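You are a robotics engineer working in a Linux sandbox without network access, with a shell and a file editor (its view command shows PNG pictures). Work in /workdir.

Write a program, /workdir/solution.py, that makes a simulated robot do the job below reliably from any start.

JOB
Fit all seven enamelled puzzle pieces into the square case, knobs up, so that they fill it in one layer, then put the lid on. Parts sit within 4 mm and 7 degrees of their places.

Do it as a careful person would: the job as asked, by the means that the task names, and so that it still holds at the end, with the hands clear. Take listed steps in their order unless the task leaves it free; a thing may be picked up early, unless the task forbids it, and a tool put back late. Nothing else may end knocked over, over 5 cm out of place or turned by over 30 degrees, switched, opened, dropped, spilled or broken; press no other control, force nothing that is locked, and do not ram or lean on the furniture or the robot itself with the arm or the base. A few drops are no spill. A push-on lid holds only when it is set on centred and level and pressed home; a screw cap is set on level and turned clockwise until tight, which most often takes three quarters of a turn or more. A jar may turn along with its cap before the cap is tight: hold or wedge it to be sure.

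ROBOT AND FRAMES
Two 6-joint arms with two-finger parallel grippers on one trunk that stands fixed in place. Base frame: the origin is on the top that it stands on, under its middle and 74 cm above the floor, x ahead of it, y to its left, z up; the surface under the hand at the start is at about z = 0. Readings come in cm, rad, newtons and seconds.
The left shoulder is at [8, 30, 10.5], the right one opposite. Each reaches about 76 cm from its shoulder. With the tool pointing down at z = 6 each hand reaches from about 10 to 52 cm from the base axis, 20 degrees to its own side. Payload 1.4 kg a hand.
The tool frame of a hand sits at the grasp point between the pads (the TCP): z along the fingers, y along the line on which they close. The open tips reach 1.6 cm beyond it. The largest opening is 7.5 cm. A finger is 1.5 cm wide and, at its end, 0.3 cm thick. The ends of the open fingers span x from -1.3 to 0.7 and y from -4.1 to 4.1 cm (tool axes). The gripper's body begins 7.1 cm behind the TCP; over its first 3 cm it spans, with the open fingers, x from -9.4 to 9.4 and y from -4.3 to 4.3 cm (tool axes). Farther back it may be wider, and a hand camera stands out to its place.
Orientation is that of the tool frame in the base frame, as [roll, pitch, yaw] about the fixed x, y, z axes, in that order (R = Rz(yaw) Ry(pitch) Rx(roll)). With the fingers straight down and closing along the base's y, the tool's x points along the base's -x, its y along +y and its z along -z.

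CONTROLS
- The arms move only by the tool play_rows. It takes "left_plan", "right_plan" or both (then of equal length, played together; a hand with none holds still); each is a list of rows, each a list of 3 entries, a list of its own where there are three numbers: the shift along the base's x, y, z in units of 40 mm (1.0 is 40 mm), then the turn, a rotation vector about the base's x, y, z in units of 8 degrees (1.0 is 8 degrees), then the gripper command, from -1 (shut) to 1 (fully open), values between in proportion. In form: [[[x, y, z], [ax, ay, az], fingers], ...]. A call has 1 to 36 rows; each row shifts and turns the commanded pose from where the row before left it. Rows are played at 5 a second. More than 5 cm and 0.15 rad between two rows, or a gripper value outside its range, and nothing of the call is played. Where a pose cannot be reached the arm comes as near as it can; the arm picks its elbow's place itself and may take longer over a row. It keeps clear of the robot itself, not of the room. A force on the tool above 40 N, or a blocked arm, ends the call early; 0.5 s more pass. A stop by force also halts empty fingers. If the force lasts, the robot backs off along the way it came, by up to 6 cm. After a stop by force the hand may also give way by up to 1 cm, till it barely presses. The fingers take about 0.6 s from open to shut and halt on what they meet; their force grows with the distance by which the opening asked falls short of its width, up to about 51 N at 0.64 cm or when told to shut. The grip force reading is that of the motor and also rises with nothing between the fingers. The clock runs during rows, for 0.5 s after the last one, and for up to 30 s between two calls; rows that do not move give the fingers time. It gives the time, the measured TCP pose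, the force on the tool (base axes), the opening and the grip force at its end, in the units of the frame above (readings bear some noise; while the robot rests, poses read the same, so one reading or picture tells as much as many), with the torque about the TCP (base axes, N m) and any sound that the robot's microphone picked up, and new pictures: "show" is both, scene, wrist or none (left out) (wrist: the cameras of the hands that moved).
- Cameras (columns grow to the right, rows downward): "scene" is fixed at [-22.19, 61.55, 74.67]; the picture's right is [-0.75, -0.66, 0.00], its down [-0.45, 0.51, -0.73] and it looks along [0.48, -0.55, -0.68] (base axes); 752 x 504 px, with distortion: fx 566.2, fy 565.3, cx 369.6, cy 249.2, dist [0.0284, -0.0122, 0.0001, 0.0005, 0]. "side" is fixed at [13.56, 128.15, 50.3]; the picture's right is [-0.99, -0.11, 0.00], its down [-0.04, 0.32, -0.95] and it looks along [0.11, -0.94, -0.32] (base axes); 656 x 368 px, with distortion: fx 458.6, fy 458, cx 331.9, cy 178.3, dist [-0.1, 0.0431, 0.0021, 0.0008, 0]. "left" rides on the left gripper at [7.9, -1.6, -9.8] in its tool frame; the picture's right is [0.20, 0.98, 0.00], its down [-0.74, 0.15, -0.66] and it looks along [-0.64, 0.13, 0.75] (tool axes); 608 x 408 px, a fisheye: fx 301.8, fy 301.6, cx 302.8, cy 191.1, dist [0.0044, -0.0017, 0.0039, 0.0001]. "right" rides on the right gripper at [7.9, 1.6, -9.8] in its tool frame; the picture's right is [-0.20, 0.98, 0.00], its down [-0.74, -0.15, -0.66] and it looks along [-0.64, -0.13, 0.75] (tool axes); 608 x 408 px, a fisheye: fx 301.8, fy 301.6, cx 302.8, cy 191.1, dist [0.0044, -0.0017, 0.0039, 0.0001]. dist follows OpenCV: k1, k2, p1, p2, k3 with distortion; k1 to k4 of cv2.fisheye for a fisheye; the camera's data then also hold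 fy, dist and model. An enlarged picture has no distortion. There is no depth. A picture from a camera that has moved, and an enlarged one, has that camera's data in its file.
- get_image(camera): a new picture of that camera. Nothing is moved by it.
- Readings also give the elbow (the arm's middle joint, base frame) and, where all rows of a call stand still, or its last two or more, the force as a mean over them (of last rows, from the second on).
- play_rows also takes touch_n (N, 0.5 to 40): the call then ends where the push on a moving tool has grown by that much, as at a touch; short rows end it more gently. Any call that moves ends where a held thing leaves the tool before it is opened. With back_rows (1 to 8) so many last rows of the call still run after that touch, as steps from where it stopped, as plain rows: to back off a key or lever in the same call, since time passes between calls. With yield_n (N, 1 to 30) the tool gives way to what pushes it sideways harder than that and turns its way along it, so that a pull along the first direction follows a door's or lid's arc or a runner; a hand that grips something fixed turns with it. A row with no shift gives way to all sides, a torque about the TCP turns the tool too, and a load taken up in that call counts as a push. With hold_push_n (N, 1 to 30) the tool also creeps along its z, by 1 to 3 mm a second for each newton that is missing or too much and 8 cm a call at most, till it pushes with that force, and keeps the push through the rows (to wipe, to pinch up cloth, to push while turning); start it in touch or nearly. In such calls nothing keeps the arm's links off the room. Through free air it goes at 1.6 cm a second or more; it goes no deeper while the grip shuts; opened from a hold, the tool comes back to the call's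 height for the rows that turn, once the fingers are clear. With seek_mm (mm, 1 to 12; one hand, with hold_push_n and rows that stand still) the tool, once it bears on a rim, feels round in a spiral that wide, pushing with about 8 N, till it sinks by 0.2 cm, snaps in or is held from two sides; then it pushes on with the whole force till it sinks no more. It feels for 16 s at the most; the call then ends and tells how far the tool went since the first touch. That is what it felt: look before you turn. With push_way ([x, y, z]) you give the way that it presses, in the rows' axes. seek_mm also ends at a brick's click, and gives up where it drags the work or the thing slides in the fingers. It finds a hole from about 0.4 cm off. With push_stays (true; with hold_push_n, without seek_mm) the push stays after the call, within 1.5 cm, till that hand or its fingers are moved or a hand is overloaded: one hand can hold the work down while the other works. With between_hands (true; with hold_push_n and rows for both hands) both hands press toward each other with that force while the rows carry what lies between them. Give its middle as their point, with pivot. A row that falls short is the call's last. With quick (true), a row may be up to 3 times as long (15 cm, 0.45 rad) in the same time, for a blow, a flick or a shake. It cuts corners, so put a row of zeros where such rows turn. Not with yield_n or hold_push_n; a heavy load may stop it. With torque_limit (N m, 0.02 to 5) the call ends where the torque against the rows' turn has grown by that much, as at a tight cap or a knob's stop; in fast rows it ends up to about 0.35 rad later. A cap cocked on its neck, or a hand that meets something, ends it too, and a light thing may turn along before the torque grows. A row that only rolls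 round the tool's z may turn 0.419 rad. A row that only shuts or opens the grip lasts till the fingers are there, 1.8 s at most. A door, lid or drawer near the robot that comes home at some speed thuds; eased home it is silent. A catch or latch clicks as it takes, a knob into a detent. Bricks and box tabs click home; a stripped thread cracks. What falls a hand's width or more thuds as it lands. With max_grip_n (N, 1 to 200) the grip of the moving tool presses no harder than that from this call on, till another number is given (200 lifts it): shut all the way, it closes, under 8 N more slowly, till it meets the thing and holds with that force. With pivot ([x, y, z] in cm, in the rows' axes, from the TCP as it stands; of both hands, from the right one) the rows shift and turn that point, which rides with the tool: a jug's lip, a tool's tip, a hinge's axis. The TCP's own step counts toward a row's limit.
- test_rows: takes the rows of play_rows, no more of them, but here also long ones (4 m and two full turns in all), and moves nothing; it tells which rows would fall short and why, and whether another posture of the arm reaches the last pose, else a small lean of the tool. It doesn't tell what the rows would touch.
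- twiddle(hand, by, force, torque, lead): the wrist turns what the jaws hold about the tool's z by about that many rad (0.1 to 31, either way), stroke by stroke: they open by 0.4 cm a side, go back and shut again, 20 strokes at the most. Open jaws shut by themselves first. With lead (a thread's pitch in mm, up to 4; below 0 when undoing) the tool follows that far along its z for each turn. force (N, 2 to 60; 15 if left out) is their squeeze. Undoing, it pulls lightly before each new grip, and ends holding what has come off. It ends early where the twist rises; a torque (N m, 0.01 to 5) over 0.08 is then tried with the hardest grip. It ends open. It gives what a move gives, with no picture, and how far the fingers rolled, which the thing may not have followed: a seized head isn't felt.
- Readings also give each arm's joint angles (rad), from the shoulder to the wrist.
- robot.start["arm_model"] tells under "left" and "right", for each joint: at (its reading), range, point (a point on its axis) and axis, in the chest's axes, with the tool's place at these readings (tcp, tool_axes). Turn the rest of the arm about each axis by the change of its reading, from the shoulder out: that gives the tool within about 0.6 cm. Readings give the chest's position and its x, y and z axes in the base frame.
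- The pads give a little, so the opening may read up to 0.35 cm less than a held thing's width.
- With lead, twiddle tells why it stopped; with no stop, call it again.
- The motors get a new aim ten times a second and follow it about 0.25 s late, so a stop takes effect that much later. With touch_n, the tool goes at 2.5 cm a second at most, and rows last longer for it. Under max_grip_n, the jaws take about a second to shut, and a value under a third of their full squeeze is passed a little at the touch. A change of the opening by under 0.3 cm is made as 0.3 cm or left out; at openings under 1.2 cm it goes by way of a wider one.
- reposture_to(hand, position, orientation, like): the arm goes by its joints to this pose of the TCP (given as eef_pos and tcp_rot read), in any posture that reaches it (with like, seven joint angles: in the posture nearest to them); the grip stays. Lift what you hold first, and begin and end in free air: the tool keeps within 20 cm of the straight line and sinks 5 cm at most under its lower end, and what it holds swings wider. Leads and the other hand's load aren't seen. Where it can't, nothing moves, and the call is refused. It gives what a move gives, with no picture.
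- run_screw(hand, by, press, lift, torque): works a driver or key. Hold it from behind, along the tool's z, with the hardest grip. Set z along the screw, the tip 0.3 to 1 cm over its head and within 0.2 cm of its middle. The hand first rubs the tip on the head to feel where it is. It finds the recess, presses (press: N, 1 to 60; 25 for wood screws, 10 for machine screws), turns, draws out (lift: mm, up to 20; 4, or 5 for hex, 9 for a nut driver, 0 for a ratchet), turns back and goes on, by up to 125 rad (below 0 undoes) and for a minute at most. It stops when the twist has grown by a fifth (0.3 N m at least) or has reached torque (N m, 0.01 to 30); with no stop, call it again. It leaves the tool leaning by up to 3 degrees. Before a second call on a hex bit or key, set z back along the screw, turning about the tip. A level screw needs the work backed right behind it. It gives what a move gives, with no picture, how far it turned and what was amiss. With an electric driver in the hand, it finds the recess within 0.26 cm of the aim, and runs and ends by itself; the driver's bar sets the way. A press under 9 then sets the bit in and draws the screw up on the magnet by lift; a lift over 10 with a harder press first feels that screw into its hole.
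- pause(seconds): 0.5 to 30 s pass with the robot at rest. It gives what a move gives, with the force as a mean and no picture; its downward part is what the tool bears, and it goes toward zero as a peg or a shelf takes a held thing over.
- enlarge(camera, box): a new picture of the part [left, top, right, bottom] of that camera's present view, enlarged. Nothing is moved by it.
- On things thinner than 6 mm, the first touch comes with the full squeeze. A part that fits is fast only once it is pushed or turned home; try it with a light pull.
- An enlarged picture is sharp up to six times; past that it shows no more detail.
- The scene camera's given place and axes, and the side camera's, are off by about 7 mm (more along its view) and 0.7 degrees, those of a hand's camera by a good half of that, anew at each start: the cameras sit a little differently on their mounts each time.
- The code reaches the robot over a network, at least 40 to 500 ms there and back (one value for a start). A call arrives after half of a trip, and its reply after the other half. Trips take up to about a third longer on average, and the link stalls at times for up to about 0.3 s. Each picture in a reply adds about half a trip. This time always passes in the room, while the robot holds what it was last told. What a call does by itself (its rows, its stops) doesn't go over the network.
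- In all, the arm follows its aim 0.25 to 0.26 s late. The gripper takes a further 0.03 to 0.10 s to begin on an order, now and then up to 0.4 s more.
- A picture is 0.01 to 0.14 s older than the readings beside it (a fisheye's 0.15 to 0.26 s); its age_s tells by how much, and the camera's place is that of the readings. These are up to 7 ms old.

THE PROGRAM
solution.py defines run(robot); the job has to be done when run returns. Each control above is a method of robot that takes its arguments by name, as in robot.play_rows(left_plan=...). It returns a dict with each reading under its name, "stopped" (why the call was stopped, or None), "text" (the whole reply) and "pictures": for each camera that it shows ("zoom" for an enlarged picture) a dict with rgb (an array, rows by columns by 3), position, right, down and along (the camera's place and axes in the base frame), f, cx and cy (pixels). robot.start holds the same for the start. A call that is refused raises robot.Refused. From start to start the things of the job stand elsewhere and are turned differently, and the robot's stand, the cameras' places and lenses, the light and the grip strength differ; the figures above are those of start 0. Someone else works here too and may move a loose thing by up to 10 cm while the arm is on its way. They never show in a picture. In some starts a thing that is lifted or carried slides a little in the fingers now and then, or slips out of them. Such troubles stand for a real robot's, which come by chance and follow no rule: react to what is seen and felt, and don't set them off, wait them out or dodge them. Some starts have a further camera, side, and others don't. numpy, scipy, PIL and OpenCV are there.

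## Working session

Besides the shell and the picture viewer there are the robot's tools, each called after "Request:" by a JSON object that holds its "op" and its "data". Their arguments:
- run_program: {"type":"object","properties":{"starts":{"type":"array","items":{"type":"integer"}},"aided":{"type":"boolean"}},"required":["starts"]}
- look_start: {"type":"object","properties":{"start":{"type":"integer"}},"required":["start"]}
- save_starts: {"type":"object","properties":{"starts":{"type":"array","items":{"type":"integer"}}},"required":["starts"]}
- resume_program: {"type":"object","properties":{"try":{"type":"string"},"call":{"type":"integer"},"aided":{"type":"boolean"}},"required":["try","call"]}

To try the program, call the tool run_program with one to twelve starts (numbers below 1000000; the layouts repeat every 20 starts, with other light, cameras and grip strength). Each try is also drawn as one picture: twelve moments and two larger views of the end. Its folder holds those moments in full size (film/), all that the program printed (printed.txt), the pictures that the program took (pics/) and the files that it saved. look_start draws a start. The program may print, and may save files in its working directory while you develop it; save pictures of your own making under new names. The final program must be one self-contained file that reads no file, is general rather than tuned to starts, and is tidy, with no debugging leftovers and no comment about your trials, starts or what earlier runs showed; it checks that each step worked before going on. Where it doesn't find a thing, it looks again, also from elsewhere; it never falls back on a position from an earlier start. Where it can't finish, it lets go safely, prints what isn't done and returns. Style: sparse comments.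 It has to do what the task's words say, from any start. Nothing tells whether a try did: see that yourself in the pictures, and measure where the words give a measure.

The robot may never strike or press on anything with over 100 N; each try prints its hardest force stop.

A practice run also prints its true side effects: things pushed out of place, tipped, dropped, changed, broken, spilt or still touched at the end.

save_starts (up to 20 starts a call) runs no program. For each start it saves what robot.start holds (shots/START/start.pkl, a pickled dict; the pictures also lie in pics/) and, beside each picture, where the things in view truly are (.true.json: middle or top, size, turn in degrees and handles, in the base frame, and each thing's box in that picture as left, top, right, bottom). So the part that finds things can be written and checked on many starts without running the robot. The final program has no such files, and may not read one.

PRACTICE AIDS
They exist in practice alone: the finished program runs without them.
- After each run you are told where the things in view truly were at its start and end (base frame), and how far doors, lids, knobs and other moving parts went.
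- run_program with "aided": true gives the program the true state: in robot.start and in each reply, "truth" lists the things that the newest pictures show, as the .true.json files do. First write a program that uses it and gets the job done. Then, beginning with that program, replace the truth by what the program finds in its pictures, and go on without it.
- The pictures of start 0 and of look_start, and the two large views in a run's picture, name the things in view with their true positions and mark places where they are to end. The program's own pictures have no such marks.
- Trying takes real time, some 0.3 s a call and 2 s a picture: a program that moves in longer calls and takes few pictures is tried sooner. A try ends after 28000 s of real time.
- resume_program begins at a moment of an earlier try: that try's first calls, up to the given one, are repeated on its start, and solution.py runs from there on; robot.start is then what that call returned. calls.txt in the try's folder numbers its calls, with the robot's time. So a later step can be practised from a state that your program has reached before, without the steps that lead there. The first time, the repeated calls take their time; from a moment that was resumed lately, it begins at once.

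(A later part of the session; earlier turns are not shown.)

```bash
cd /workdir/dev; cat src/c_vision.py src/d_arm.py
```

```text
# ------------------------------------------------------------------ vision


class Picture:
    """A picture with its lens; the eye that took it tells where the camera is thought to be."""

    def __init__(self, data, eye):
        self.data, self.eye = data, eye
        self.size = np.array(data["rgb"].shape[1::-1])
        self.blurred = {}

    @property
    def pose(self):
        return self.eye.camera

    def project(self, points):
        c = (points - self.pose[:3, 3]) @ self.pose[:3, :3]
        r = np.hypot(c[..., 0], c[..., 1]) + 1e-9
        k = self.data.get("dist", (0, 0))
        t = np.arctan2(r, c[..., 2]) if self.data.get("model") == "fisheye" else r / np.maximum(c[..., 2], 0.3 * r)
        higher = k[2] + k[3] * t * t if len(k) == 4 else 0
        scale = t * (1 + t * t * (k[0] + t * t * (k[1] + t * t * higher))) / r
        focal = self.data["f"], self.data.get("fy", self.data["f"])
        return c[..., :2] * scale[..., None] * focal + (self.data["cx"], self.data["cy"])

    def pixel_size(self, point):
        return norm(point - self.pose[:3, 3]) / self.data["f"]

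    def colours(self, points, blur):
        """Colours at points of the room, smoothed by about blur cm."""
        pixels = blur / self.pixel_size(points.reshape(-1, 3)[::17].mean(0))
        sigma = 1.25 ** round(np.log(max(pixels ** 2 - 1.0, 0.1)) / 2 / np.log(1.25))
        if sigma not in self.blurred:
            self.blurred[sigma] = cv2.GaussianBlur(self.data["rgb"].astype(np.float32), (0, 0), sigma)
        return sample(self.blurred[sigma], self.project(points))

    def shows(self, points, solids=(), margin=0.0):
        uv = self.project(points)
        framed = ((uv > 3) & (uv < self.size - 4)).all(1)
        return framed & ~hidden(points, self.pose[:3, 3], self.eye.solids + list(solids), margin)


class Fit:
    """A pose fitted to a picture; info is its inverse covariance, as a shift and turn in its own frame."""

    def __init__(self, T, info, matched, visible):
        self.pose, self.info, self.matched = T, info, len(matched)
        self.quality = len(matched) / max(len(visible), 25)
        by_direction = np.linalg.eigvals(np.linalg.solve(visible.T @ visible + 4 * np.eye(2), matched.T @ matched))
        self.good = self.quality > 0.5 and by_direction.real.min() > 0.3


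def fit(picture, parts, T, solids=(), coarsest=0.16, spread=(1.5, 0.15)):
    """Fits a rigid group of (model, place in the group) to its contours, from coarse to fine."""
    start, eye = T, picture.pose[:3, 3]
    prior = np.repeat(spread, 3) ** -2.0
    finest = max(0.03, 0.8 * picture.pixel_size(T[:3, 3]))
    levels = [h for h in (0.32, 0.16, 0.08, 0.04) if finest <= h <= coarsest] or [0.16]
    for h in np.repeat(levels, 2):
        own = [[planes @ inv(T @ place) for planes in model.solids] for model, place in parts]
        found = []
        for i, (model, place) in enumerate(parts):
            blockers = sum(own[:i] + own[i + 1:], list(solids))
            points, tangents, shifts, weight, visible = model.contours(picture, T @ place, h, blockers)
            tangents = tangents @ place[:3, :3].T
            planes = unit(np.cross(apply(T @ place, points + shifts) - eye, tangents @ T[:3, :3].T))
            found.append(np.c_[apply(place, points), planes, tangents[:, :2], weight, visible])
        points, planes, tangents, weight, visible = np.hsplit(np.concatenate(found), [3, 6, 8, 9])
        for scale in (2, 2, 1, 1):
            error = ((apply(T, points) - eye) * planes).sum(1, keepdims=True)
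            J = np.c_[planes @ T[:3, :3], np.cross(points, planes @ T[:3, :3])]
            w = weight / (1 + (error / (scale * h)) ** 2) ** 2 / (2 * h) ** 2
            info = J.T @ (J * w)
            d = -np.linalg.solve(info + np.diag(prior), (J * w * error).sum(0) + prior * unpose(inv(start) @ T))
            T = T @ pose(d[:3], d[3:])
    matched = (visible > 0) & (weight > 0.3) & (np.abs(error) < h)
    return Fit(T, info, tangents[matched[:, 0]], tangents[visible[:, 0] > 0])


def alone(model):
    return [(model, np.eye(4))]


def grid(half, spacing):
    x = np.arange(-int(half / spacing), int(half / spacing) + 1) * spacing
    return np.stack(np.broadcast_arrays(x[None], x[:, None], 0.0), -1)


def peaks(score, least, count):
    tops = np.argwhere((score == cv2.dilate(score, np.ones((7, 7), np.uint8))) & (score > least))
    return sorted(map(tuple, tops), key=lambda at: -score[at])[:count]


class Overview:
    """A picture laid flat over the table, to find places worth a closer look."""

    SPACING = 0.5
    POINTS = grid(75, SPACING)[:, 55:205] + [55, 0, 2.2]

    def __init__(self, picture):
        self.picture, self.rgb = picture, picture.colours(self.POINTS, 0.12)
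        points = self.POINTS.reshape(-1, 3)
        steep = unit(picture.pose[:3, 3] - points)[:, 2] > 0.35
        steep[steep] = picture.shows(points[steep])
        self.visible = steep.reshape(self.POINTS.shape[:2])

    def free(self, solids):
        points, free, eye = self.POINTS[self.visible], self.visible.copy(), self.picture.pose[:3, 3]
        free[free] = ~hidden(points + 4 * unit(points - eye), eye, solids, 0.7)
        return free

    def frames(self, solids):
        """Poses of square frames of red wood: the case or the lid."""
        wood = np.float32(redness(self.rgb).clip(0) * self.free(solids))
        yaws, scores = np.arange(9) * np.pi / 18, []
        for yaw in yaws:
            r = np.abs(apply(spin(-yaw), grid(13, self.SPACING))).max(-1)
            ring, beside = np.abs(r - 7.8) < 0.9, np.abs(r - 7.8) < 2.5
            scores.append(cv2.filter2D(wood, -1, ring / ring.sum() - 0.5 * beside / beside.sum()))
        best, which = np.max(scores, 0), np.argmax(scores, 0)
        return [flat(*self.POINTS[at][:2], 0, yaws[which[at]]) for at in peaks(best, 0.2, 3)]

    def blobs(self, solids):
        """Points where the colour is none of the greys and tans of table and felt."""
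        log = np.log(self.rgb + 25)
        tint, tan = log[..., ::2] - log[..., 1:2], np.array([0.5, -0.87])
        odd = norm(tint - (tint @ tan).clip(-0.1, 0.6)[..., None] * tan, axis=-1)
        odd = (odd - np.median(odd[self.visible]) - 0.08).clip(0, 0.2) * 5 * self.free(solids)
        odd = cv2.GaussianBlur(np.float32(odd), (0, 0), 1.3 / self.SPACING)
        return [self.POINTS[at] for at in peaks(odd, 0.06, 12)]


def centred(values):
    """Colours less their brightness and half of their tint, so that glare and shade matter little."""
    mean = values.mean(-2, keepdims=True)
    return (values - 0.5 * mean - 0.5 * mean.mean(-1, keepdims=True)).reshape(*values.shape[:-2], -1)


def likeness(picture, model, poses, spacing):
    """How well the picture's colours match the model's at each of the poses."""
    points = grid(model.radius + spacing, spacing).reshape(-1, 3)
    points = points[(outside(model.solids[0], points - UP / 2) < -0.1) & (norm(points, axis=1) > model.knob_radius)]
    seen = centred(picture.colours(apply(poses, points), spacing / 2))
    expected = centred(model.colours(points[None], spacing / 2))[0]
    return seen @ unit(expected) / (norm(seen, axis=1) + 10)


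def settle(picture, model, T, spread):
    """Improves a rough pose by trying nearby ones."""
    rng = np.random.default_rng(0)
    for shrink in (1, 1, 0.8, 0.6, 0.5, 0.35, 0.25):
        d = rng.normal(size=(120, 7)) * np.array([0.35, 0.35, 0, 0.17, 0.17, 0.12, 0.025]) * spread * shrink
        d[0] = 0
        tried = pose(d[:, 6:] * (T - picture.pose)[:3, 3]) @ T @ pose(d[:, :3], d[:, 3:6])
        score = likeness(picture, model, tried, 0.15 + 0.04 * model.radius)
        T = tried[score.argmax()]
    return score.max(), T


def identify(picture, spot, models):
    """The model and fit of the piece that lies near the spot, or None."""
    guesses = []
    for model in models:
        shifts = grid(1.0 + 0.3 * model.radius, 0.25 + 0.07 * model.radius).reshape(-1, 1, 3) + spot
        yaws = np.arange(0, 2 * np.pi / model.symmetry - 0.01, np.pi / 12)
        poses = pose(shifts, yaws[:, None] * UP)
        score = likeness(picture, model, poses.reshape(-1, 4, 4), 0.25 + 0.06 * model.radius).reshape(poses.shape[:2])
        by_yaw = score.max(0)
        for j in np.flatnonzero((by_yaw >= np.roll(by_yaw, 1)) & (by_yaw >= np.roll(by_yaw, -1))):
            guesses.append((by_yaw[j], model, poses[score[:, j].argmax(), j]))
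    guesses = [(model, *settle(picture, model, T, 1)) for _, model, T in sorted(guesses, key=lambda g: -g[0])[:7]]
    fits = [(model, fit(picture, alone(model), T)) for model, score, T in sorted(guesses, key=lambda g: -g[1])[:3]
            if score > 0.45]
    whole = [(model, found) for model, found in fits
             if found.good and picture.shows(apply(found.pose, model.points[model.telling])).mean() > 0.8]
    return max(whole, key=lambda f: f[1].quality, default=None)


def refit(picture, parts, T, solids=()):
    """Fits from a pose that may be a cm or two off."""
    model = parts[0][0]
    if model is CASE:
        T = fit(picture, parts, T, solids, coarsest=0.32).pose
    else:
        T = settle(picture, model, T, 0.6 if model is LID else 1)[1]
    return fit(picture, parts, T, solids, coarsest=0.32 if model in (CASE, LID) else 0.16)


# -------------------------------------------------------- cameras and arms


class Setback(Exception):
    """A step did not work, so things have to be looked at and planned again."""


def camera_pose(data):
    axes = np.array([data["right"], data["down"], data["along"]]).T
    return pose(data["position"], Rotation.from_matrix(axes).as_rotvec())


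def tool_pose(reply, side):
    return pose(reply[side + "_eef_pos"], Rotation.from_euler("xyz", reply[side + "_tcp_rot"]).as_rotvec())


class Eye:
    """A camera that is fixed in the room."""

    def __init__(self, robot, name):
        self.robot, self.name, self.solids = robot, name, []
        self.lens = robot.start["pictures"][name]
        self.camera = camera_pose(self.lens)

    def picture(self, data):
        DEBUG.picture(self, data)  #D
        return Picture(data, self)

    def look(self):
        return self.picture(self.robot.get_image(camera=self.name)["pictures"][self.name])

    def zoom(self, point, radius):
        """An enlarged picture round the point; the whole view if the point is not in it."""
        view = Picture(self.lens, self)
        uv = view.project(prism(circle(radius), -0.5, 0.5) + point)
        low, high = uv.min(0).clip(0).round(), np.minimum(uv.max(0), view.size).round()
        if (high - low).min() < 12 or (high - low).max() > 380:
            return self.look()
        return self.picture(self.robot.enlarge(camera=self.name, box=np.r_[low, high].astype(int).tolist())["pictures"]["zoom"])


class Arm(Eye):
    """An arm with its camera. Joint angles are as read; hand and camera poses are corrected by the world's estimates."""

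    def __init__(self, robot, side, world, states):
        super().__init__(robot, side)
        self.world, self.states = world, states
        self.mount = inv(tool_pose(robot.start, side)) @ self.camera
        self.q = inverse(side, tool_pose(robot.start, side))
        self.width, self.fingers = robot.start[side + "_width"], 1.0
        self.held = self.hold = None
        self.refresh()

    def refresh(self):
        steady, passing, mounting = self.world.errors[self.states].reshape(3, 6)
        self.offsets = steady + passing
        self.frames = chain(self.name, self.q + self.offsets)
        self.hand = self.frames[-1]
        self.camera = self.hand @ self.mount @ pose(mounting[:3], mounting[3:])
        self.solids = hand_solids(self.hand, self.width)
        if self.held:
            self.held.pose = self.hand @ self.hold

    def read(self, tool):
        q = inverse(self.name, tool)
        self.world.arm_moved(self, np.abs(q - self.q))
        self.q = q
        self.refresh()

    def picture(self, data):
        self.read(camera_pose(data) @ inv(self.mount))
        return super().picture(data)

    def play(self, steps, rest=1, **options):
        """Plays shifts and turns of the commanded pose, then rests for some rows."""
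        rows = [[(d[:3] / 4).tolist(), (np.degrees(d[3:]) / 8).tolist(), self.fingers]
                for d in list(steps) + [np.zeros(6)] * rest]
        for first in range(0, len(rows), 36):
            try:
                reply = self.robot.play_rows(**{self.name + "_plan": rows[first:first + 36]}, **options)
            except self.robot.Refused as refusal:
                raise Setback(f"a move was refused: {refusal}")
            self.width = reply[self.name + "_width"]
            self.read(tool_pose(reply, self.name))
            DEBUG.reply(self, reply)  #D
            if self.held and abs(self.width - 2 * self.held.model.knob_radius) > 0.5:
                lost, self.held = self.held, None
                self.world.doubt(lost)
                raise Setback(f"the {lost.model.name} is not in the fingers")
            if reply["stopped"] or "out of reach" in reply["text"]:
                raise Setback(f"the {self.name} arm was stopped: {reply['stopped'] or 'out of reach'}")

    def follow(self, path, pace=3.0):
        """Moves through the joint angles of the path, by about pace cm a row at most."""
        fine = [q for a, b in zip([self.q] + path, path) for q in np.linspace(a, b, int(np.abs(b - a).sum() / 0.012) + 2)[1:]]
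        last, steps = forward(self.name, self.q), []
        for i, q in enumerate(fine):
            T = forward(self.name, q)
            d = step(last, T)
            if norm(d[:3]) > pace or norm(d[3:]) > 0.12 or i == len(fine) - 1:
                steps.append(d)
                last = T
        self.play(steps)

    def open_to(self, width):
        self.fingers = width / 3.75 - 1
        self.play([], rest=4)

    def joints_for(self, H):
        """Joint angles for the hand pose, leaned outward as far as the wrist's limit demands."""
        axis = unit(np.cross(H[:3, 3] - SHOULDER[self.name], UP))
        q = inverse(self.name, stepped(H, np.outer(np.arange(0, 0.9, 0.01), np.r_[0, 0, 0, axis]))) - self.offsets
        possible = joint_room(q) > 0.01
        if not possible.any():
            raise Setback(f"the {self.name} arm cannot reach a pose")
        return q[possible.argmax()]

    def outline(self, q):
        """Corner points of the fingers and of what they hold."""
        points = np.concatenate(finger_corners(self.width))
        if self.held:
            points = np.r_[points, apply(self.hold, self.held.model.corners)]
        return apply(forward(self.name, q + self.offsets), points)

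    def raised(self, q, floor):
        H = forward(self.name, q + self.offsets)
        for height in np.arange(0.4, 14, 0.4):
            if self.outline(q)[:, 2].min() >= floor:
                break
            q = self.joints_for(lifted(H, height))
        return q

    def travel(self, goal):
        """Goes up, over whatever lies on the way, and down to the joint angles of the goal."""
        way = np.linspace(self.q, goal, int(np.abs(goal - self.q).max() / 0.15) + 2)
        floor = self.world.height_under([self.outline(q) for q in way], self.held) + 1.1
        way = np.linspace(self.raised(self.q, floor), self.raised(goal, floor), len(way))
        self.follow([self.raised(q, floor) for q in way] + [goal])

    def steer(self, H):
        """One move by what the readings lack of the hand pose; returns what they lack after it."""
        q = self.joints_for(H)
        self.follow([q], pace=1.0)
        return step(forward(self.name, self.q), forward(self.name, q))

    def settle(self, H, tolerance, tries=5):
        for _ in range(tries):
            lack = self.steer(H)
            if norm(lack * [1, 1, 0.5, 3, 3, 6]) < tolerance:
                break

    def lower(self, H, stride=0.3):
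        """Goes down to the hand pose in short, corrected steps; False where something holds the hand up."""
        height = self.hand[2, 3] - H[2, 3]
        for above in np.linspace(height, 0, int(max(height, 0) / stride) + 2)[1:]:
            lack = self.steer(lifted(H, above))
            DEBUG.note("lower", above, lack[:3], self.force)  #D
            if lack[2] < -0.3:
                return False
        return True
```

```bash
cd /workdir/dev; cat src/e_world.py src/f_plan.py
```

```text
# ------------------------------------------------------------------- world


class Thing:
    def __init__(self, model, states):
        self.model, self.states = model, states
        self.pose = None
        self.sure = False
        self.slot = self.place = None
        self.failed = []

    def solids(self):
        return [planes @ inv(self.pose) for planes in self.model.solids]

    def hull(self):
        return solid(apply(self.pose, self.model.corners))


class World:
    """A Kalman filter over the poses of the things and the errors of the arms' readings.

    Each arm has steady joint offsets, passing ones (play and sag) and an offset of its camera.
    """

    PASSING = np.radians([0.15, 0.2, 0.2, 0.25, 0.15, 0.15])

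    def __init__(self):
        models = CASE, LID, LARGE, LARGE, MEDIUM, SLANTED, SMALL, SMALL, SQUARE
        self.things = [Thing(model, slice(36 + 6 * i, 42 + 6 * i)) for i, model in enumerate(models)]
        self.case, self.lid, *self.pieces = self.things
        self.errors = np.zeros(36)
        spread = np.r_[[0.035] * 6, self.PASSING, 0.3, 0.3, 0.45, [0.007] * 3]
        self.cov = np.diag(np.r_[spread, spread, np.ones(6 * len(models))] ** 2)

    def anchor(self, thing, T, shift=10.0, turn=0.5):
        """Starts the thing's estimate anew; the case always stands level on the table."""
        spread = np.repeat([shift, turn], 3)
        if thing is self.case:
            T, spread[2:5] = flat(T[0, 3], T[1, 3], 0, yaw_of(T)), (0.03, 0.001, 0.001)
        thing.pose, thing.sure = T, True
        self.cov[thing.states], self.cov[:, thing.states] = 0, 0
        self.cov[thing.states, thing.states] = np.diag(spread ** 2)
        self.carry_along()

    def doubt(self, thing):
        thing.sure, thing.slot, thing.place = False, None, None

    def nudged(self, thing):
        self.cov[thing.states, thing.states] += np.diag([0.2, 0.2, 0, 0, 0, 0.02]) ** 2

    def seated(self):
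        return [thing for thing in self.pieces if thing.place is not None]

    def carry_along(self):
        for thing in self.seated():
            thing.pose = self.case.pose @ thing.place

    def arm_moved(self, arm, change):
        passing = np.arange(6, 12) + arm.states.start
        keep = np.exp(-change / [0.01, 0.2, 0.2, 0.2, 0.2, 0.2] - change.sum())
        self.errors[passing] *= keep
        self.cov[passing] *= keep[:, None]
        self.cov[:, passing] *= keep
        self.cov[passing, passing] += self.PASSING ** 2 * (1 - keep ** 2)

    def absorb(self, arm, thing, found):
        """Takes in a fit from the arm's camera; returns whether the thing was where it was expected."""
        def turning(axes, points):
            return np.c_[np.cross(axes, found.pose[:3, 3] - points), axes].T

        joints = turning(np.einsum("jab,jb->ja", arm.frames[:6, :3, :3], AXES[:6]), arm.frames[:6, :3, 3])
        axes = arm.camera[:3, :3].T
        H = np.zeros((6, len(self.cov)))
        H[:, arm.states] = -np.c_[joints, joints, np.c_[axes, 0 * axes].T, turning(axes, arm.camera[:3, 3])]
        H[:, thing.states] = np.eye(6)
        own = np.kron(np.eye(2), found.pose[:3, :3])
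        noise = own @ inv(found.info + 0.1 * np.eye(6)) @ own.T + np.diag(np.repeat([0.015, 0.002], 3) ** 2)
        miss = step(thing.pose, found.pose)
        surprise = miss @ np.linalg.solve(H @ self.cov @ H.T + noise, miss)
        DEBUG.note("absorb", arm.name, thing.model.name, found.quality, miss * [1, 1, 1, 57, 57, 57], surprise)  #D
        if surprise > 40:
            self.anchor(thing, found.pose)
            miss = step(thing.pose, found.pose)
        gain = self.cov @ H.T @ inv(H @ self.cov @ H.T + noise)
        rest = np.eye(len(self.cov)) - gain @ H
        self.cov = rest @ self.cov @ rest.T + gain @ noise @ gain.T
        change = gain @ miss
        self.errors += change[:36]
        for other in self.things:
            if other.sure:
                other.pose = stepped(other.pose, change[other.states])
        self.carry_along()
        arm.refresh()
        return surprise <= 40

    def others(self, *skip):
        return [thing for thing in self.things if thing.sure and thing not in skip]

    def solids(self, *skip):
        return [planes for thing in self.others(*skip) for planes in thing.solids()]

    def height_under(self, outlines, skip):
        """The highest top near any of the outlines; that of the lid while something is not found."""
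        height = 1.5 if all(thing.sure for thing in self.things) else 6.0
        for thing in self.others(skip):
            for points in outlines:
                middle = points[:, :2].mean(0)
                if norm(thing.pose[:2, 3] - middle) < thing.model.radius + norm(points[:, :2] - middle, axis=1).max() + 2:
                    height = max(height, thing.pose[2, 3] + thing.model.top + 0.2 * np.sin(tilt_of(thing.pose)) * thing.model.radius)
        return height


# ---------------------------------------------------------------- planning

PIECE_TOP, LID_TOP = FLOOR + 1.6, SHOULDER_TOP + 2.9
SLOTS = [(model, flat(x, y, PIECE_TOP, np.radians(yaw))) for model, x, y, yaw in (
    (LARGE, 4.218, 0, 90), (LARGE, 0, 4.218, 180), (MEDIUM, -5.091, -5.091, 135), (SLANTED, 1.8, -5.4, 0),
    (SMALL, -5.709, 3.6, -90), (SQUARE, -3.6, 0, 0), (SMALL, 0, -2.109, 0))]
# The first pieces go close to the walls, which leaves the play to the last ones.
SPREAD = 1.024

# A grasp is a turn about the knob and a lean about the line on which the fingers close.
TURNS, LEANS = np.radians(list(itertools.product(range(0, 360, 10), (-14, -7, 0, 7, 14, 21, 28, 35)))).T
KNOB_FRAMES = pose(np.outer(1.0 + 0.3 * np.abs(LEANS), UP), np.outer(TURNS, UP))
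LEANED = spin(LEANS, 1) @ DOWN @ pose([0.2, 0, -0.9])
GRASPS = KNOB_FRAMES @ LEANED
LEAN_COST = (LEANS / 0.5) ** 4 + 0.3 * (LEANS / 0.5) ** 2
REGRASP_COST = 2.0
OPENING = 1.8
POSTS = np.array([(6, 30), (6, -30), (0, 0)])
BODY = at_height(np.array(list(itertools.product((-9.4, -4.7, 0, 4.7, 9.4), (-4.3, 0, 4.3)))), -7.1)

Plan = namedtuple("Plan", "cost arm thing grasp goal final")


def grasp_poses(T):
    """Hand poses for all grasps: first square to the knob, then with the fingers closing level."""
    frames = T @ KNOB_FRAMES
    skew = np.array([0 * TURNS, -np.arctan2(frames[:, 2, 1], frames[:, 2, 2])])
    return frames @ pose(np.abs(skew)[..., None] * UP) @ spin(skew, 0) @ LEANED, skew


def strain(arm, H, lift):
    """How near its limits the arm is at the hand poses and lift cm above them; inf where it cannot go."""
    room = np.minimum(*(joint_room(inverse(arm.name, lifted(H, up)) - arm.offsets) for up in (0, lift)))
    body = apply(H, BODY[[0, 2, 6, 8, 12, 14]])[..., None, :2]
    free = norm(body - POSTS, axis=-1).min((-1, -2)) > 7
    return np.where(free & (room > 0.05), ((0.3 - room).clip(0) / 0.25) ** 2, np.inf)


def clear(H, width, solids):
    """Whether the hand keeps off the solids and the boards."""
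    fingers = [np.linspace(c[:4], c[4:8], 3).reshape(-1, 3) for c in finger_corners(width)]
    fingers += [np.linspace(c[4:8], c[8:], 7).reshape(-1, 3) for c in finger_corners(width)]
    points = apply(H, np.concatenate(fingers + [BODY]))
    return points[:, 2].min() > 1.2 and all(outside(planes, points).min() > 0.15 for planes in solids)


def variants(model, T):
    return T @ spin(np.arange(model.symmetry) * 2 * np.pi / model.symmetry)


def pick_costs(arm, thing):
    H, skew = grasp_poses(thing.pose)
    cost = strain(arm, H, 1.5) + LEAN_COST + 6 * skew ** 2
    for failed_arm, failed in thing.failed:
        if failed_arm is arm:
            cost += np.exp(4 * (np.cos(TURNS - TURNS[failed[1]]) - 1)) * np.where(LEANS == LEANS[failed[1]], 1.2, 0.7)
    return cost


def place_costs(arm, model, goals):
    return strain(arm, goals[:, None] @ GRASPS, 3.0 if model is LID else 2.4)


def direct_cost(arms, thing, goal):
    goals = variants(thing.model, goal)
    return min((pick_costs(arm, thing).min(0) + place_costs(arm, thing.model, goals)).min() for arm in arms)


def choose_pattern(world, arms):
    """The slots in the case's frame, in the quarter turn of the pattern that is easiest on the arms."""
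    def cost(slots):
        table = np.array([[min(direct_cost(arms, thing, world.case.pose @ T), 2 * REGRASP_COST) if thing.model is model else 99
                           for thing in world.pieces] for model, T in slots])
        return table[linear_sum_assignment(table)].sum()

    return min(([(model, spin(k * np.pi / 2) @ T) for model, T in SLOTS] for k in range(4)), key=cost)


def free_spots(world, thing, near):
    """Level poses for the thing on free parts of the table."""
    points = np.array(list(itertools.product(range(16, 47, 3), range(-30, 31, 3), [1.0])))
    room = np.min([norm(points[:, None, :2] - POSTS, axis=-1).min(1) - 9]
                  + [outside(solid(prism(apply(other.pose, other.model.corners)[:, :2], -99, 99)), points)
                     for other in world.others(thing)], 0)
    badness = norm(points[:, :2] - near[:2], axis=1) + 50 * (thing.model.radius + 1.5 - room).clip(0)
    points = points[badness.argsort()[:36]] * [1, 1, 0] + (0.9 + thing.model.thickness) * UP
    yaws = np.arange(0, 2 * np.pi / thing.model.symmetry - 0.01, np.pi / 6)
    return pose(points[:, None], np.outer(yaws, UP)).reshape(-1, 4, 4)


def cheapest(world, arm, thing, goals, extra, final):
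    """The best plan of this arm that takes the thing to one of the goals and touches nothing else."""
    total = (place_costs(arm, thing.model, goals) + np.reshape(extra, (-1, 1)))[:, None] + pick_costs(arm, thing)
    picks, solids = grasp_poses(thing.pose)[0], world.solids(thing)
    width = 2 * thing.model.knob_radius + OPENING
    for i, *grasp in zip(*np.unravel_index(total.argsort(None)[:400], total.shape)):
        grasp = tuple(grasp)
        if np.isinf(total[i][grasp]):
            break
        if clear(picks[grasp], width, solids) and clear(goals[i] @ GRASPS[grasp[1]], width - 0.6, solids):
            return Plan(total[i][grasp], arm, thing, grasp, goals[i], final)
    return Plan(np.inf, arm, thing, None, None, final)


def plan_move(world, arms, things, goal):
    """Plans to bring one of the things to the goal or, where no one grasp serves both ends, to a better place."""
    model = things[0].model
    goals = variants(model, goal)
    plans = [cheapest(world, arm, thing, goals, 0, True) for arm in arms for thing in things]
    if min(plan.cost for plan in plans) > REGRASP_COST:
        for thing in things:
            middle = (thing.pose[:3, 3] + goal[:3, 3] + [20, 0, 0]) / 3
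            spots = free_spots(world, thing, middle)
            onward = np.min([(place_costs(arm, model, spots) + place_costs(arm, model, goals).min(0) + LEAN_COST).min(1)
                             for arm in arms], 0)
            extra = REGRASP_COST + onward.clip(max=20) + 0.02 * norm(spots[:, :3, 3] - middle, axis=1)
            plans += [cheapest(world, arm, thing, spots, extra, False) for arm in arms]
    best = min(plans, key=lambda plan: plan.cost)
    if np.isinf(best.cost):
        raise Setback(f"no arm can take the {model.name}")
    return best


def play_round(model, places, seated):
    """The least gap between the piece, at each of the places in the case, and the walls or the seated pieces."""
    corners = apply(places, at_height(model.outline, 0))
    gap = CASE_INNER - np.abs(corners[..., :2]).max((-1, -2))
    for other in seated:
        theirs = apply(other.place, at_height(other.model.outline, 0))
        apart = []
        for shape, points in ((other.model, apply(inv(other.place), corners)), (model, apply(inv(places), theirs))):
            sides = shape.solids[0][np.abs(shape.solids[0][:, 2]) < 0.5]
            apart.append((points @ sides[:, :3].T + sides[:, 3]).min(-2).max(-1))
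        gap = np.minimum(gap, np.maximum(*apart))
    return gap


def roomiest(model, place, seated, enough, span):
    """The place within span cm that has enough play, or the most, and lies nearest; and that play."""
    shifts = grid(span, 0.02).reshape(-1, 3)
    places = pose(shifts) @ place
    gap = play_round(model, places, seated)
    best = (gap.clip(max=enough) - 0.1 * norm(shifts, axis=1)).argmax()
    return places[best], gap[best]


def in_slot(model, place, slot):
    off = min((unpose(inv(T) @ place) for T in variants(model, slot)), key=lambda d: abs(d[5]))
    return norm(off[:2]) < 0.34 and abs(off[2]) < 0.25 and norm(off[3:5]) < 0.06 and abs(off[5]) < 0.08
```

```bash
cd /workdir/dev; cat src/g_task.py; cat debug.py lib.py build.py env.sh
```

```text
# ----------------------------------------------------------------- the job

# Joint angles of the left arm; those of the right are their mirror image.
MIRROR = {"left": np.ones(6), "right": np.array([-1, 1, 1, 1, -1, -1])}
PARKED = np.array([0, -0.4, 0.9, 1.4, 0, 0])
SURVEY = np.array([(0.3, -0.1, 1.7, 1.3, -0.9, -1.4), (0.1, -0.4, 1.5, 1.4, 0, -1.2), (-0.3, -0.1, 1.7, 1.1, 0.9, 1.9),
                   (-0.7, -0.45, 1.6, 1.4, -0.1, -1.9), (-0.1, -0.2, 1.3, 1.4, 0, -1.5), (0, -0.3, 1.5, 1.4, 0, 0),
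                   (0, 0.3, 1.3, 1.4, -0.5, -1.6), (-0.3, 0.4, 1.2, 1.4, 0.6, 1.7)])


class Job:
    def __init__(self, robot):
        self.world = World()
        self.case, self.lid = self.world.case, self.world.lid
        self.arms = [Arm(robot, side, self.world, slice(18 * i, 18 * i + 18)) for i, side in enumerate(SHOULDER)]
        self.fixed = [Eye(robot, name) for name in ("scene", "side") if name in robot.start["pictures"]]
        self.active = self.slots = None
        self.inspected = self.closed = False

    # Seeing

    def parts(self, thing):
        inside = self.world.seated() if thing is self.case else []
        return alone(thing.model) + [(piece.model, piece.place) for piece in inside], inside

    def track(self, picture, thing):
        """Measures a thing anew where it is expected; False if it is not seen there."""
        parts, inside = self.parts(thing)
        solids = self.world.solids(thing, *inside)
        found = fit(picture, parts, thing.pose, solids)
        if not found.good or found.quality < 0.65:
            found = max(found, refit(picture, parts, thing.pose, solids), key=lambda f: (f.good, f.matched))
        DEBUG.note("track", thing.model.name, found.good, found.quality, found.matched)  #D
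        if found.good:
            self.world.absorb(picture.eye, thing, found)
        return found.good

    def register(self, eye, model, found):
        """Books a fit as a known thing where it agrees with one, else as one that is missing."""
        def agrees(thing):
            d = step(thing.pose, found.pose)
            return norm(d[:2]) < 6 and np.cos(d[5] * model.symmetry) > np.cos(0.3 * model.symmetry)

        kin = [thing for thing in self.world.things if thing.model is model and thing is not getattr(eye, "held", None)]
        known = [thing for thing in kin if thing.sure and agrees(thing)]
        missing = [thing for thing in kin if not thing.sure]
        if not known + missing:
            return
        thing = (known + missing)[0]
        if thing.pose is not None:
            turn = round(step(found.pose, thing.pose)[5] * model.symmetry / (2 * np.pi)) * 2 * np.pi / model.symmetry
            if turn and not self.parts(thing)[1]:
                own = np.kron(np.eye(2), spin(turn)[:3, :3])
                found.pose, found.info = found.pose @ spin(turn), own.T @ found.info @ own
        DEBUG.note("found", eye.name, model.name, found.quality, found.pose[:3, 3], bool(known))  #D
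        if not known:
            self.world.anchor(thing, found.pose, *((10.0, 0.5) if eye in self.arms else (2.0, 0.1)))
        if eye in self.arms and thing.place is None:
            self.world.absorb(eye, thing, found)

    def missing(self):
        return [thing for thing in self.world.things if not thing.sure]

    def search(self, eye):
        """Looks for missing things in all that the eye sees from where it is."""
        picture = eye.look()
        for thing in self.world.others(*self.world.seated()) if eye in self.arms else []:
            if thing is not eye.held and picture.shows(apply(thing.pose, thing.model.corners)).mean() > 0.7:
                self.track(picture, thing)
        tried = []
        while self.missing() and len(tried) < 14:
            view, hulls = Overview(picture), [thing.hull() for thing in self.world.others()]
            leads = view.frames(hulls) if not (self.case.sure and self.lid.sure) else []
            if any(thing in self.world.pieces for thing in self.missing()):
                leads += view.blobs([thing.hull() for thing in self.world.others(self.case)] + self.case_walls())
            leads = [(lead, picture.project(lead[:3, 3] if lead.ndim == 2 else lead)) for lead in leads]
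            leads = [(lead, uv) for lead, uv in leads
                     if all(lead.ndim != kind or norm(uv - old) > 2.5 / picture.pixel_size(lead[:3, 3] if lead.ndim == 2 else lead)
                            for kind, old in tried)]
            if not leads:
                break
            lead, uv = leads[0]
            tried.append((lead.ndim, uv))
            if lead.ndim == 2:
                close = eye.zoom(lead[:3, 3] + 2 * UP, 13)
                fits = [(LID, refit(close, alone(LID), lifted(lead, 3.2)))]
                if not fits[0][1].good:
                    parts, inside = self.parts(self.case)
                    fits = [(CASE, refit(close, parts, T)) for T in (variants(CASE, lead) if inside else [lead])]
                result = max((f for f in fits if f[1].good), key=lambda f: f[1].matched, default=None)
            else:
                result = identify(eye.zoom(lead, 8), lead, (LARGE, MEDIUM, SMALL, SQUARE, SLANTED))
            if result:
                self.register(eye, *result)

    def case_walls(self):
        return self.case.solids() if self.case.sure else []

    def survey(self):
        """Looks over the table from more and more places until every thing is found."""
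        first = self.slots is None
        for i, posture in enumerate(SURVEY):
            for arm in sorted(self.arms, key=lambda arm: arm is not self.active):
                if not self.missing() and not (first and i < 2):
                    return
                self.use(arm)
                arm.travel(posture * MIRROR[arm.name])
                self.search(arm)
            if i in (2, 5) and self.missing():
                self.use(None)
                for eye in self.fixed:
                    self.search(eye)
        if self.missing():
            raise Setback("not found: " + ", ".join(thing.model.name for thing in self.missing()))

    def look_from_above(self, thing):
        """Yields pictures of the thing from one side after another."""
        H = flat(*thing.pose[:2, 3], 10, 0) @ GRASPS
        costs = {arm: strain(arm, H, 0) + LEAN_COST + 0.5 * (arm is not self.active) for arm in self.arms}
        for _ in range(4):
            arm = min(self.arms, key=lambda arm: costs[arm].min())
            best = costs[arm].argmin()
            costs[arm] += 2 * np.exp(2 * (np.cos(TURNS - TURNS[best]) - 1))
            self.use(arm)
            arm.fingers = 1.0
            arm.travel(arm.joints_for(H[best]))
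            yield arm.zoom(thing.pose[:3, 3], thing.model.radius)

    def measure_seated(self, picture, piece):
        """Measures a piece's place in the case; False if the picture does not show it."""
        solids = self.world.solids(piece)
        found = fit(picture, alone(piece.model), piece.pose, solids)
        if found.good:
            piece.pose, piece.place = found.pose, inv(self.case.pose) @ found.pose
            DEBUG.note("seated", piece.model.name, found.quality, step(self.slots[piece.slot][1], piece.place) * [1, 1, 1, 57, 57, 57])  #D
            if not in_slot(piece.model, piece.place, self.slots[piece.slot][1]):
                self.world.doubt(piece)
                self.world.anchor(piece, found.pose)
        return found.good

    def inspect(self, pieces):
        """Makes sure that the pieces lie in their slots; those that do not become loose things again."""
        for picture in self.look_from_above(self.case):
            if self.track(picture, self.case):
                pieces = [piece for piece in pieces if not self.measure_seated(picture, piece)]
                if not pieces:
                    return
        self.case.sure = False
        for piece in pieces:
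            self.world.doubt(piece)
        raise Setback("the pieces in the case could not be checked")

    def measure_hold(self, picture, arm):
        """Measures how the held thing sits in the fingers; False if the picture does not show it."""
        thing = arm.held
        found = fit(picture, alone(thing.model), thing.pose)
        if not found.good:
            found = refit(picture, alone(thing.model), thing.pose)
        DEBUG.note("hold", found.good, found.quality, found.matched, step(thing.pose, found.pose) * [1, 1, 1, 57, 57, 57])  #D
        if found.good:
            arm.hold = inv(arm.hand) @ found.pose
            arm.refresh()
        return found.good

    # Handling

    def use(self, arm):
        """Folds the other arm up, out of the way."""
        for other in self.arms:
            parked = PARKED * MIRROR[other.name]
            if other is not arm and np.abs(other.q - parked).max() > 0.1:
                other.travel(parked)
        self.active = arm

    def pick(self, plan):
        arm, thing = plan.arm, plan.thing
        model, planned = thing.model, thing.pose

        def above(height):
            return pose(height * thing.pose[:3, 2]) @ grasp_poses(thing.pose)[0][plan.grasp]

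        self.use(arm)
        arm.fingers = (2 * model.knob_radius + OPENING) / 3.75 - 1
        arm.travel(arm.joints_for(above(5.5)))
        for height in (model.top + 0.5, None):
            if not self.track(arm.zoom(thing.pose[:3, 3], model.radius + 1), thing):
                thing.failed.append((arm, plan.grasp))
                self.world.doubt(thing)
                self.search(arm)
                raise Setback(f"the {model.name} is not seen where it lay")
            if norm(step(planned, thing.pose) * [1, 1, 1, 10, 10, 6]) > 1.5:
                return False
            if height:
                arm.settle(above(height), 0.15, 2)
        thing.failed.append((arm, plan.grasp))
        for height in (model.top + 0.5, 1.2, 0.4):
            arm.steer(above(height))
        arm.settle(above(0), 0.1, 3)
        DEBUG.picture(arm, None)  #D
        arm.open_to(0)
        DEBUG.note("gripped", arm.width, step(arm.hand, above(0)))  #D
        arm.held, arm.hold = thing, inv(GRASPS[plan.grasp[1]])
        arm.follow([arm.joints_for(lifted(arm.hand, up)) for up in (1, 2.2)], pace=0.8)
        self.measure_hold(arm.zoom(thing.pose[:3, 3], model.radius + 0.5), arm)
        return True

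    def hand_for(self, arm, place):
        """The hand pose that puts the held thing at a place in the case's frame."""
        return self.case.pose @ place @ inv(arm.hold)

    def align(self, arm, place, tolerance, tries):
        """Steers by sight until the held piece is at the place; returns how far its corners are still off."""
        corners = at_height(arm.held.model.outline, 0)
        for attempt in range(tries + 1):
            picture = arm.look()
            self.measure_hold(picture, arm)
            if not self.track(picture, self.case):
                self.case.sure = False
                raise Setback("the case is not seen where it stood")
            off = apply(inv(self.case.pose) @ arm.held.pose, corners) - apply(place, corners)
            miss = max(norm(off[:, :2], axis=1).max(), np.abs(off[:, 2]).max() / 4)
            DEBUG.note("align", off.mean(0), miss, tolerance)  #D
            if miss < tolerance or attempt == tries:
                return miss
            arm.settle(self.hand_for(arm, place), 0.5 * tolerance)

    def release(self, arm):
        thing, arm.held = arm.held, None
        self.world.anchor(thing, thing.pose)
        arm.open_to(2 * thing.model.knob_radius + 1.2)
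        return thing

    def back_off(self, arm):
        arm.follow([arm.joints_for(lifted(arm.hand, up)) for up in (1, 2, 3)], pace=1.0)

    def insert(self, arm, slot, goal):
        piece, seated = arm.held, self.world.seated()
        spread = pose(goal[:3, 3] * [SPREAD - 1, SPREAD - 1, 0]) @ goal
        final = roomiest(piece.model, spread, seated, 0.06, 0.12)[0]
        entry, play = roomiest(piece.model, final, seated, 0.35, 0.7)
        DEBUG.note("insert", piece.model.name, (final - goal)[:2, 3], (entry - goal)[:2, 3], play)  #D
        hover = lifted(entry, RIM - FLOOR + 0.45)
        arm.travel(arm.joints_for(self.hand_for(arm, lifted(hover, 1.2))))
        self.align(arm, lifted(hover, 1.2), 1, 0)
        for _ in range(3):
            arm.settle(self.hand_for(arm, hover), 0.1)
            if self.align(arm, hover, max(0.05, 0.3 * play), 6) > max(0.15, play):
                break
            went_in = arm.lower(self.hand_for(arm, lifted(entry, 0.35)))
            self.world.nudged(self.case)
            if went_in:
                arm.settle(self.hand_for(arm, lifted(final, 0.35)), 0.05, 2)
                went_in = self.align(arm, lifted(final, 0.35), 0.06, 3) < 0.2
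            if went_in:
                arm.lower(self.hand_for(arm, lifted(final, -0.1)))
                self.release(arm)
                self.world.nudged(self.case)
                picture = arm.look()
                checked = self.track(picture, self.case)
                piece.slot, piece.place = slot, inv(self.case.pose) @ piece.pose
                checked = checked and self.measure_seated(picture, piece)
                for other in seated if checked else []:
                    self.measure_seated(picture, other)
                self.back_off(arm)
                if not checked:
                    self.inspect([piece])
                return
        raise Setback(f"the {piece.model.name} does not go into its slot")

    def set_down(self, arm, spot):
        """Stands the held thing on whatever lies under the spot, board or table."""
        H = spot @ inv(arm.hold)
        arm.travel(arm.joints_for(lifted(H, 1.0)))
        arm.lower(lifted(H, -1.0))
        thing = self.release(arm)
        self.back_off(arm)
        if not self.track(arm.zoom(thing.pose[:3, 3], thing.model.radius + 1), thing):
            self.world.doubt(thing)

    def put_lid_on(self, arm, goal):
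        hover = lifted(goal, 3.0)
        H = self.hand_for(arm, hover)
        aside = unit(H[:3, 1] * [1, 1, 0])
        aside *= min((1, -1), key=lambda s: -joint_room(inverse(arm.name, pose(13 * s * aside) @ H) - arm.offsets))
        for distance in (15, 11):
            arm.travel(arm.joints_for(pose(distance * aside) @ self.hand_for(arm, hover)))
            picture = arm.look()
            self.measure_hold(picture, arm)
            if not self.track(picture, self.case):
                self.case.sure = False
                raise Setback("the case is not seen where it stood")
        arm.follow([arm.joints_for(pose(d * aside) @ self.hand_for(arm, hover)) for d in (8, 5, 2, 0)], pace=2.0)
        arm.settle(self.hand_for(arm, hover), 0.05)
        self.measure_hold(arm.look(), arm)
        arm.lower(self.hand_for(arm, lifted(goal, 0.9)))
        arm.settle(self.hand_for(arm, lifted(goal, 0.9)), 0.04)
        arm.lower(self.hand_for(arm, lifted(goal, -0.3)), 0.2)
        self.measure_hold(arm.look(), arm)
        DEBUG.note("lid", step(self.case.pose @ goal, self.lid.pose) * [1, 1, 1, 57, 57, 57])  #D
        self.release(arm)
        self.track(arm.look(), self.lid)
        DEBUG.note("lid", step(self.case.pose @ goal, self.lid.pose) * [1, 1, 1, 57, 57, 57])  #D
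        self.back_off(arm)
        self.closed = True

    def advance(self):
        """Does the next thing that is still to be done."""
        for arm in self.arms:
            if arm.held:
                spots = free_spots(self.world, arm.held, arm.held.pose[:3, 3])
                self.set_down(arm, spots[(strain(arm, spots @ inv(arm.hold), 1) + np.arange(len(spots)) * 1e-3).argmin()])
        if self.missing():
            self.survey()
        if self.slots is None:
            self.slots = choose_pattern(self.world, self.arms)
        empty = [i for i in range(len(SLOTS)) if all(piece.slot != i for piece in self.world.pieces)]
        if empty:
            self.inspected = False
            model, place = self.slots[empty[0]]
            things = [piece for piece in self.world.pieces if piece.model is model and piece.slot is None]
        elif not self.inspected:
            self.inspect(self.world.pieces)
            self.inspected = True
            return
        else:
            things, place = [self.lid], pose(LID_TOP * UP)
        plan = plan_move(self.world, self.arms, things, self.case.pose @ place)
        DEBUG.note("plan", plan.thing.model.name, plan.arm.name, plan.cost, plan.final, plan.grasp[0], np.degrees([TURNS[plan.grasp[1]], LEANS[plan.grasp[1]]]), plan.thing.pose[:3, 3])  #D
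        place = inv(self.case.pose) @ plan.goal
        if not self.pick(plan):
            return
        if not plan.final:
            self.set_down(plan.arm, plan.goal)
            plan.thing.failed = []
        elif empty:
            self.insert(plan.arm, empty[0], place)
        else:
            self.put_lid_on(plan.arm, place)

    def work(self):
        for _ in range(45):
            try:
                self.advance()
            except Setback as setback:
                print(f"Trying again: {setback}.")
                DEBUG.setback(setback)  #D
            if self.closed:
                break
        self.use(None)


def run(robot):
    DEBUG.begin(robot)  #D
    job = Job(robot)
    DEBUG.job = job  #D
    try:  #D
        job.work()  #D
    finally:  #D
        DEBUG.end()  #D
    job.work()  #F

import pickle, time
class _Debug:
    job=None; log=[]; lines=[]; t=0; calls=0; setbacks=0; on=False
    def begin(s,robot): s.on=True; s.log=[]; s.lines=[]; s.t0=time.time(); s.setbacks=0
    def fmt(s,a):
        if isinstance(a,(float,np.floating)): return '%.2f'%a
        if isinstance(a,np.ndarray): return '['+' '.join('%.2f'%v for v in a.ravel())+']'
        return str(a)
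    def note(s,*a): s.lines.append('%6.1f p%d '%(s.t,len(s.log)-1)+' '.join(s.fmt(v) for v in a))
    def reply(s,arm,r):
        s.t=r['time']; arm.force=np.array(r[arm.name+'_force'])
        if r['stopped'] or 'reach' in r['text']: s.note('TEXT',r['stopped'],[l for l in r['text'].split('\n') if 'reach' in l])
    def picture(s,eye,data):
        if data is None: return
        d=dict(data); d['rgb']=cv2.imencode('.png',data['rgb'])[1]
        s.log.append(dict(eye=eye.name,data=d,camera=eye.camera.copy(),solids=list(eye.solids),q=getattr(eye,'q',None),width=getattr(eye,'width',None),hand=getattr(eye,'hand',None),t=s.t,
            things=[(t.model.name,t.pose,t.sure,t.place) for t in s.job.world.things] if s.job else None,errors=s.job.world.errors.copy() if s.job else None))
    def setback(s,e):
        s.note('SETBACK',e); s.setbacks+=1
        if s.setbacks>MAXSET: raise RuntimeError('too many setbacks')
    def end(s):
        s.note('END real %.0f s'%(time.time()-s.t0),'errors',(s.job.world.errors.reshape(6,6)*np.array([[57.3]*6,[57.3]*6,[1,1,1,57.3,57.3,57.3]]*2)))
        open('notes.txt','w').write('\n'.join(s.lines)+'\n'); pickle.dump(s.log,open('log.pkl','wb'))
        print('real %.0f s, %d pictures, %d setbacks'%(time.time()-s.t0,len(s.log),s.setbacks))
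DEBUG=_Debug(); MAXSET=4
import glob,pickle,time,sys
_src=''.join(open(f).read() for f in sorted(glob.glob('/workdir/dev/src/*.py')))
_src+=open('/workdir/dev/debug.py').read()
open('/tmp/all.py','w').write(_src)
exec(compile(_src,'/tmp/all.py','exec'))
np.set_printoptions(precision=2,suppress=True,linewidth=170)
NAME={'large triangle':LARGE,'medium triangle':MEDIUM,'small triangle':SMALL,'square block':SQUARE,'slanted block':SLANTED,'enamelled lid':LID,'square case':CASE}
def campose(p):
    T=np.eye(4); T[:3,:3]=Rotation.from_matrix(np.array([p['right'],p['down'],p['along']]).T).as_matrix(); T[:3,3]=p['position']; return T
def tcp(r,side): return pose(r[side+'_eef_pos'],Rotation.from_euler('xyz',r[side+'_tcp_rot']).as_rotvec())
def truth_pose(t):
    m=NAME[t['name']]; T=flat(*t['centre'],np.radians(t['yaw']))
    if m is CASE: return T@pose([0,0,-1.4])
    if m is LID: return T@pose([0,0,.35])
    c=(m.outline.min(0)+m.outline.max(0))/2
    return T@pose([-c[0],-c[1],-.1])
def draw(pic,items,scale=1):
    im=cv2.resize(pic.data['rgb'],None,fx=scale,fy=scale,interpolation=cv2.INTER_CUBIC).copy()
    for m,T,col in items:
        O=at_height(m.outline,SHOULDER_TOP if m is CASE else 0); O=np.concatenate([np.linspace(a,b,8) for a,b in zip(O,np.roll(O,-1,0))])
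        cv2.polylines(im,[np.round(((pic.project(apply(T,O))+.5)*scale-.5)*16).astype(np.int32)],True,col,1,cv2.LINE_AA,4)
    return im
def montage(ims,cols,f='/tmp/m.png',size=None):
    size=size or ims[0].shape[1::-1]; ims=[cv2.resize(i,size,interpolation=cv2.INTER_AREA) for i in ims]
    while len(ims)%cols: ims.append(ims[0]*0)
    cv2.imwrite(f,np.vstack([np.hstack(ims[i:i+cols]) for i in range(0,len(ims),cols)])[...,::-1])
class FakeEye:
    def __init__(s,camera,solids=(),name='left'): s.camera,s.solids,s.name=camera,list(solids),name
MODEL={m.name:m for m in NAME.values()}
def loadlog(run): return pickle.load(open(glob.glob(f'/workdir/runs/{run}*/log.pkl')[0],'rb'))
def logpic(l):
    d=dict(l['data']); d['rgb']=cv2.imdecode(d['rgb'],1); return Picture(d,FakeEye(l['camera'],l['solids'],l['eye']))
def show(run,idx,cols=3,size=(500,336)):
    L=loadlog(run); ims=[]
    for i in idx:
        l=L[i]; p=logpic(l); im=draw(p,[(MODEL[n],T,(0,255,0) if sure else (255,0,255)) for n,T,sure,pl in l['things'] if T is not None])
        if l['hand'] is not None:
            for c in finger_corners(l['width']):
                for uv in p.project(apply(l['hand'],c[:8])): cv2.circle(im,tuple(uv.round().astype(int).clip(-999,2000)),2,(0,255,255),-1)
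        k=min(size[0]/im.shape[1],size[1]/im.shape[0]); im=cv2.resize(im,None,fx=k,fy=k,interpolation=cv2.INTER_AREA)
        o=np.zeros((size[1],size[0],3),np.uint8); o[:im.shape[0],:im.shape[1]]=im[:size[1],:size[0]]; cv2.putText(o,str(i),(4,16),0,.6,(255,255,0),2); ims.append(o)
    montage(ims,cols)
import glob,sys,re
src=''.join(open(f).read() for f in sorted(glob.glob('/workdir/dev/src/*.py')))
L=src.split('\n')
if 'final' in sys.argv: out='\n'.join(l.replace('  #F','') for l in L if not l.endswith('#D'))
else: out='\n'.join(l for l in L if not l.endswith('#F'))+open('/workdir/dev/debug.py').read()+''.join(open(f).read() for f in sys.argv[1:])
open('/workdir/solution.py','w').write(out); compile(out,'solution.py','exec'); print(len(out.split('\n')),'lines')
export MALLOC_MMAP_THRESHOLD_=1000000000 MALLOC_TRIM_THRESHOLD_=2000000000 OPENBLAS_NUM_THREADS=1
cd /workdir/dev
```

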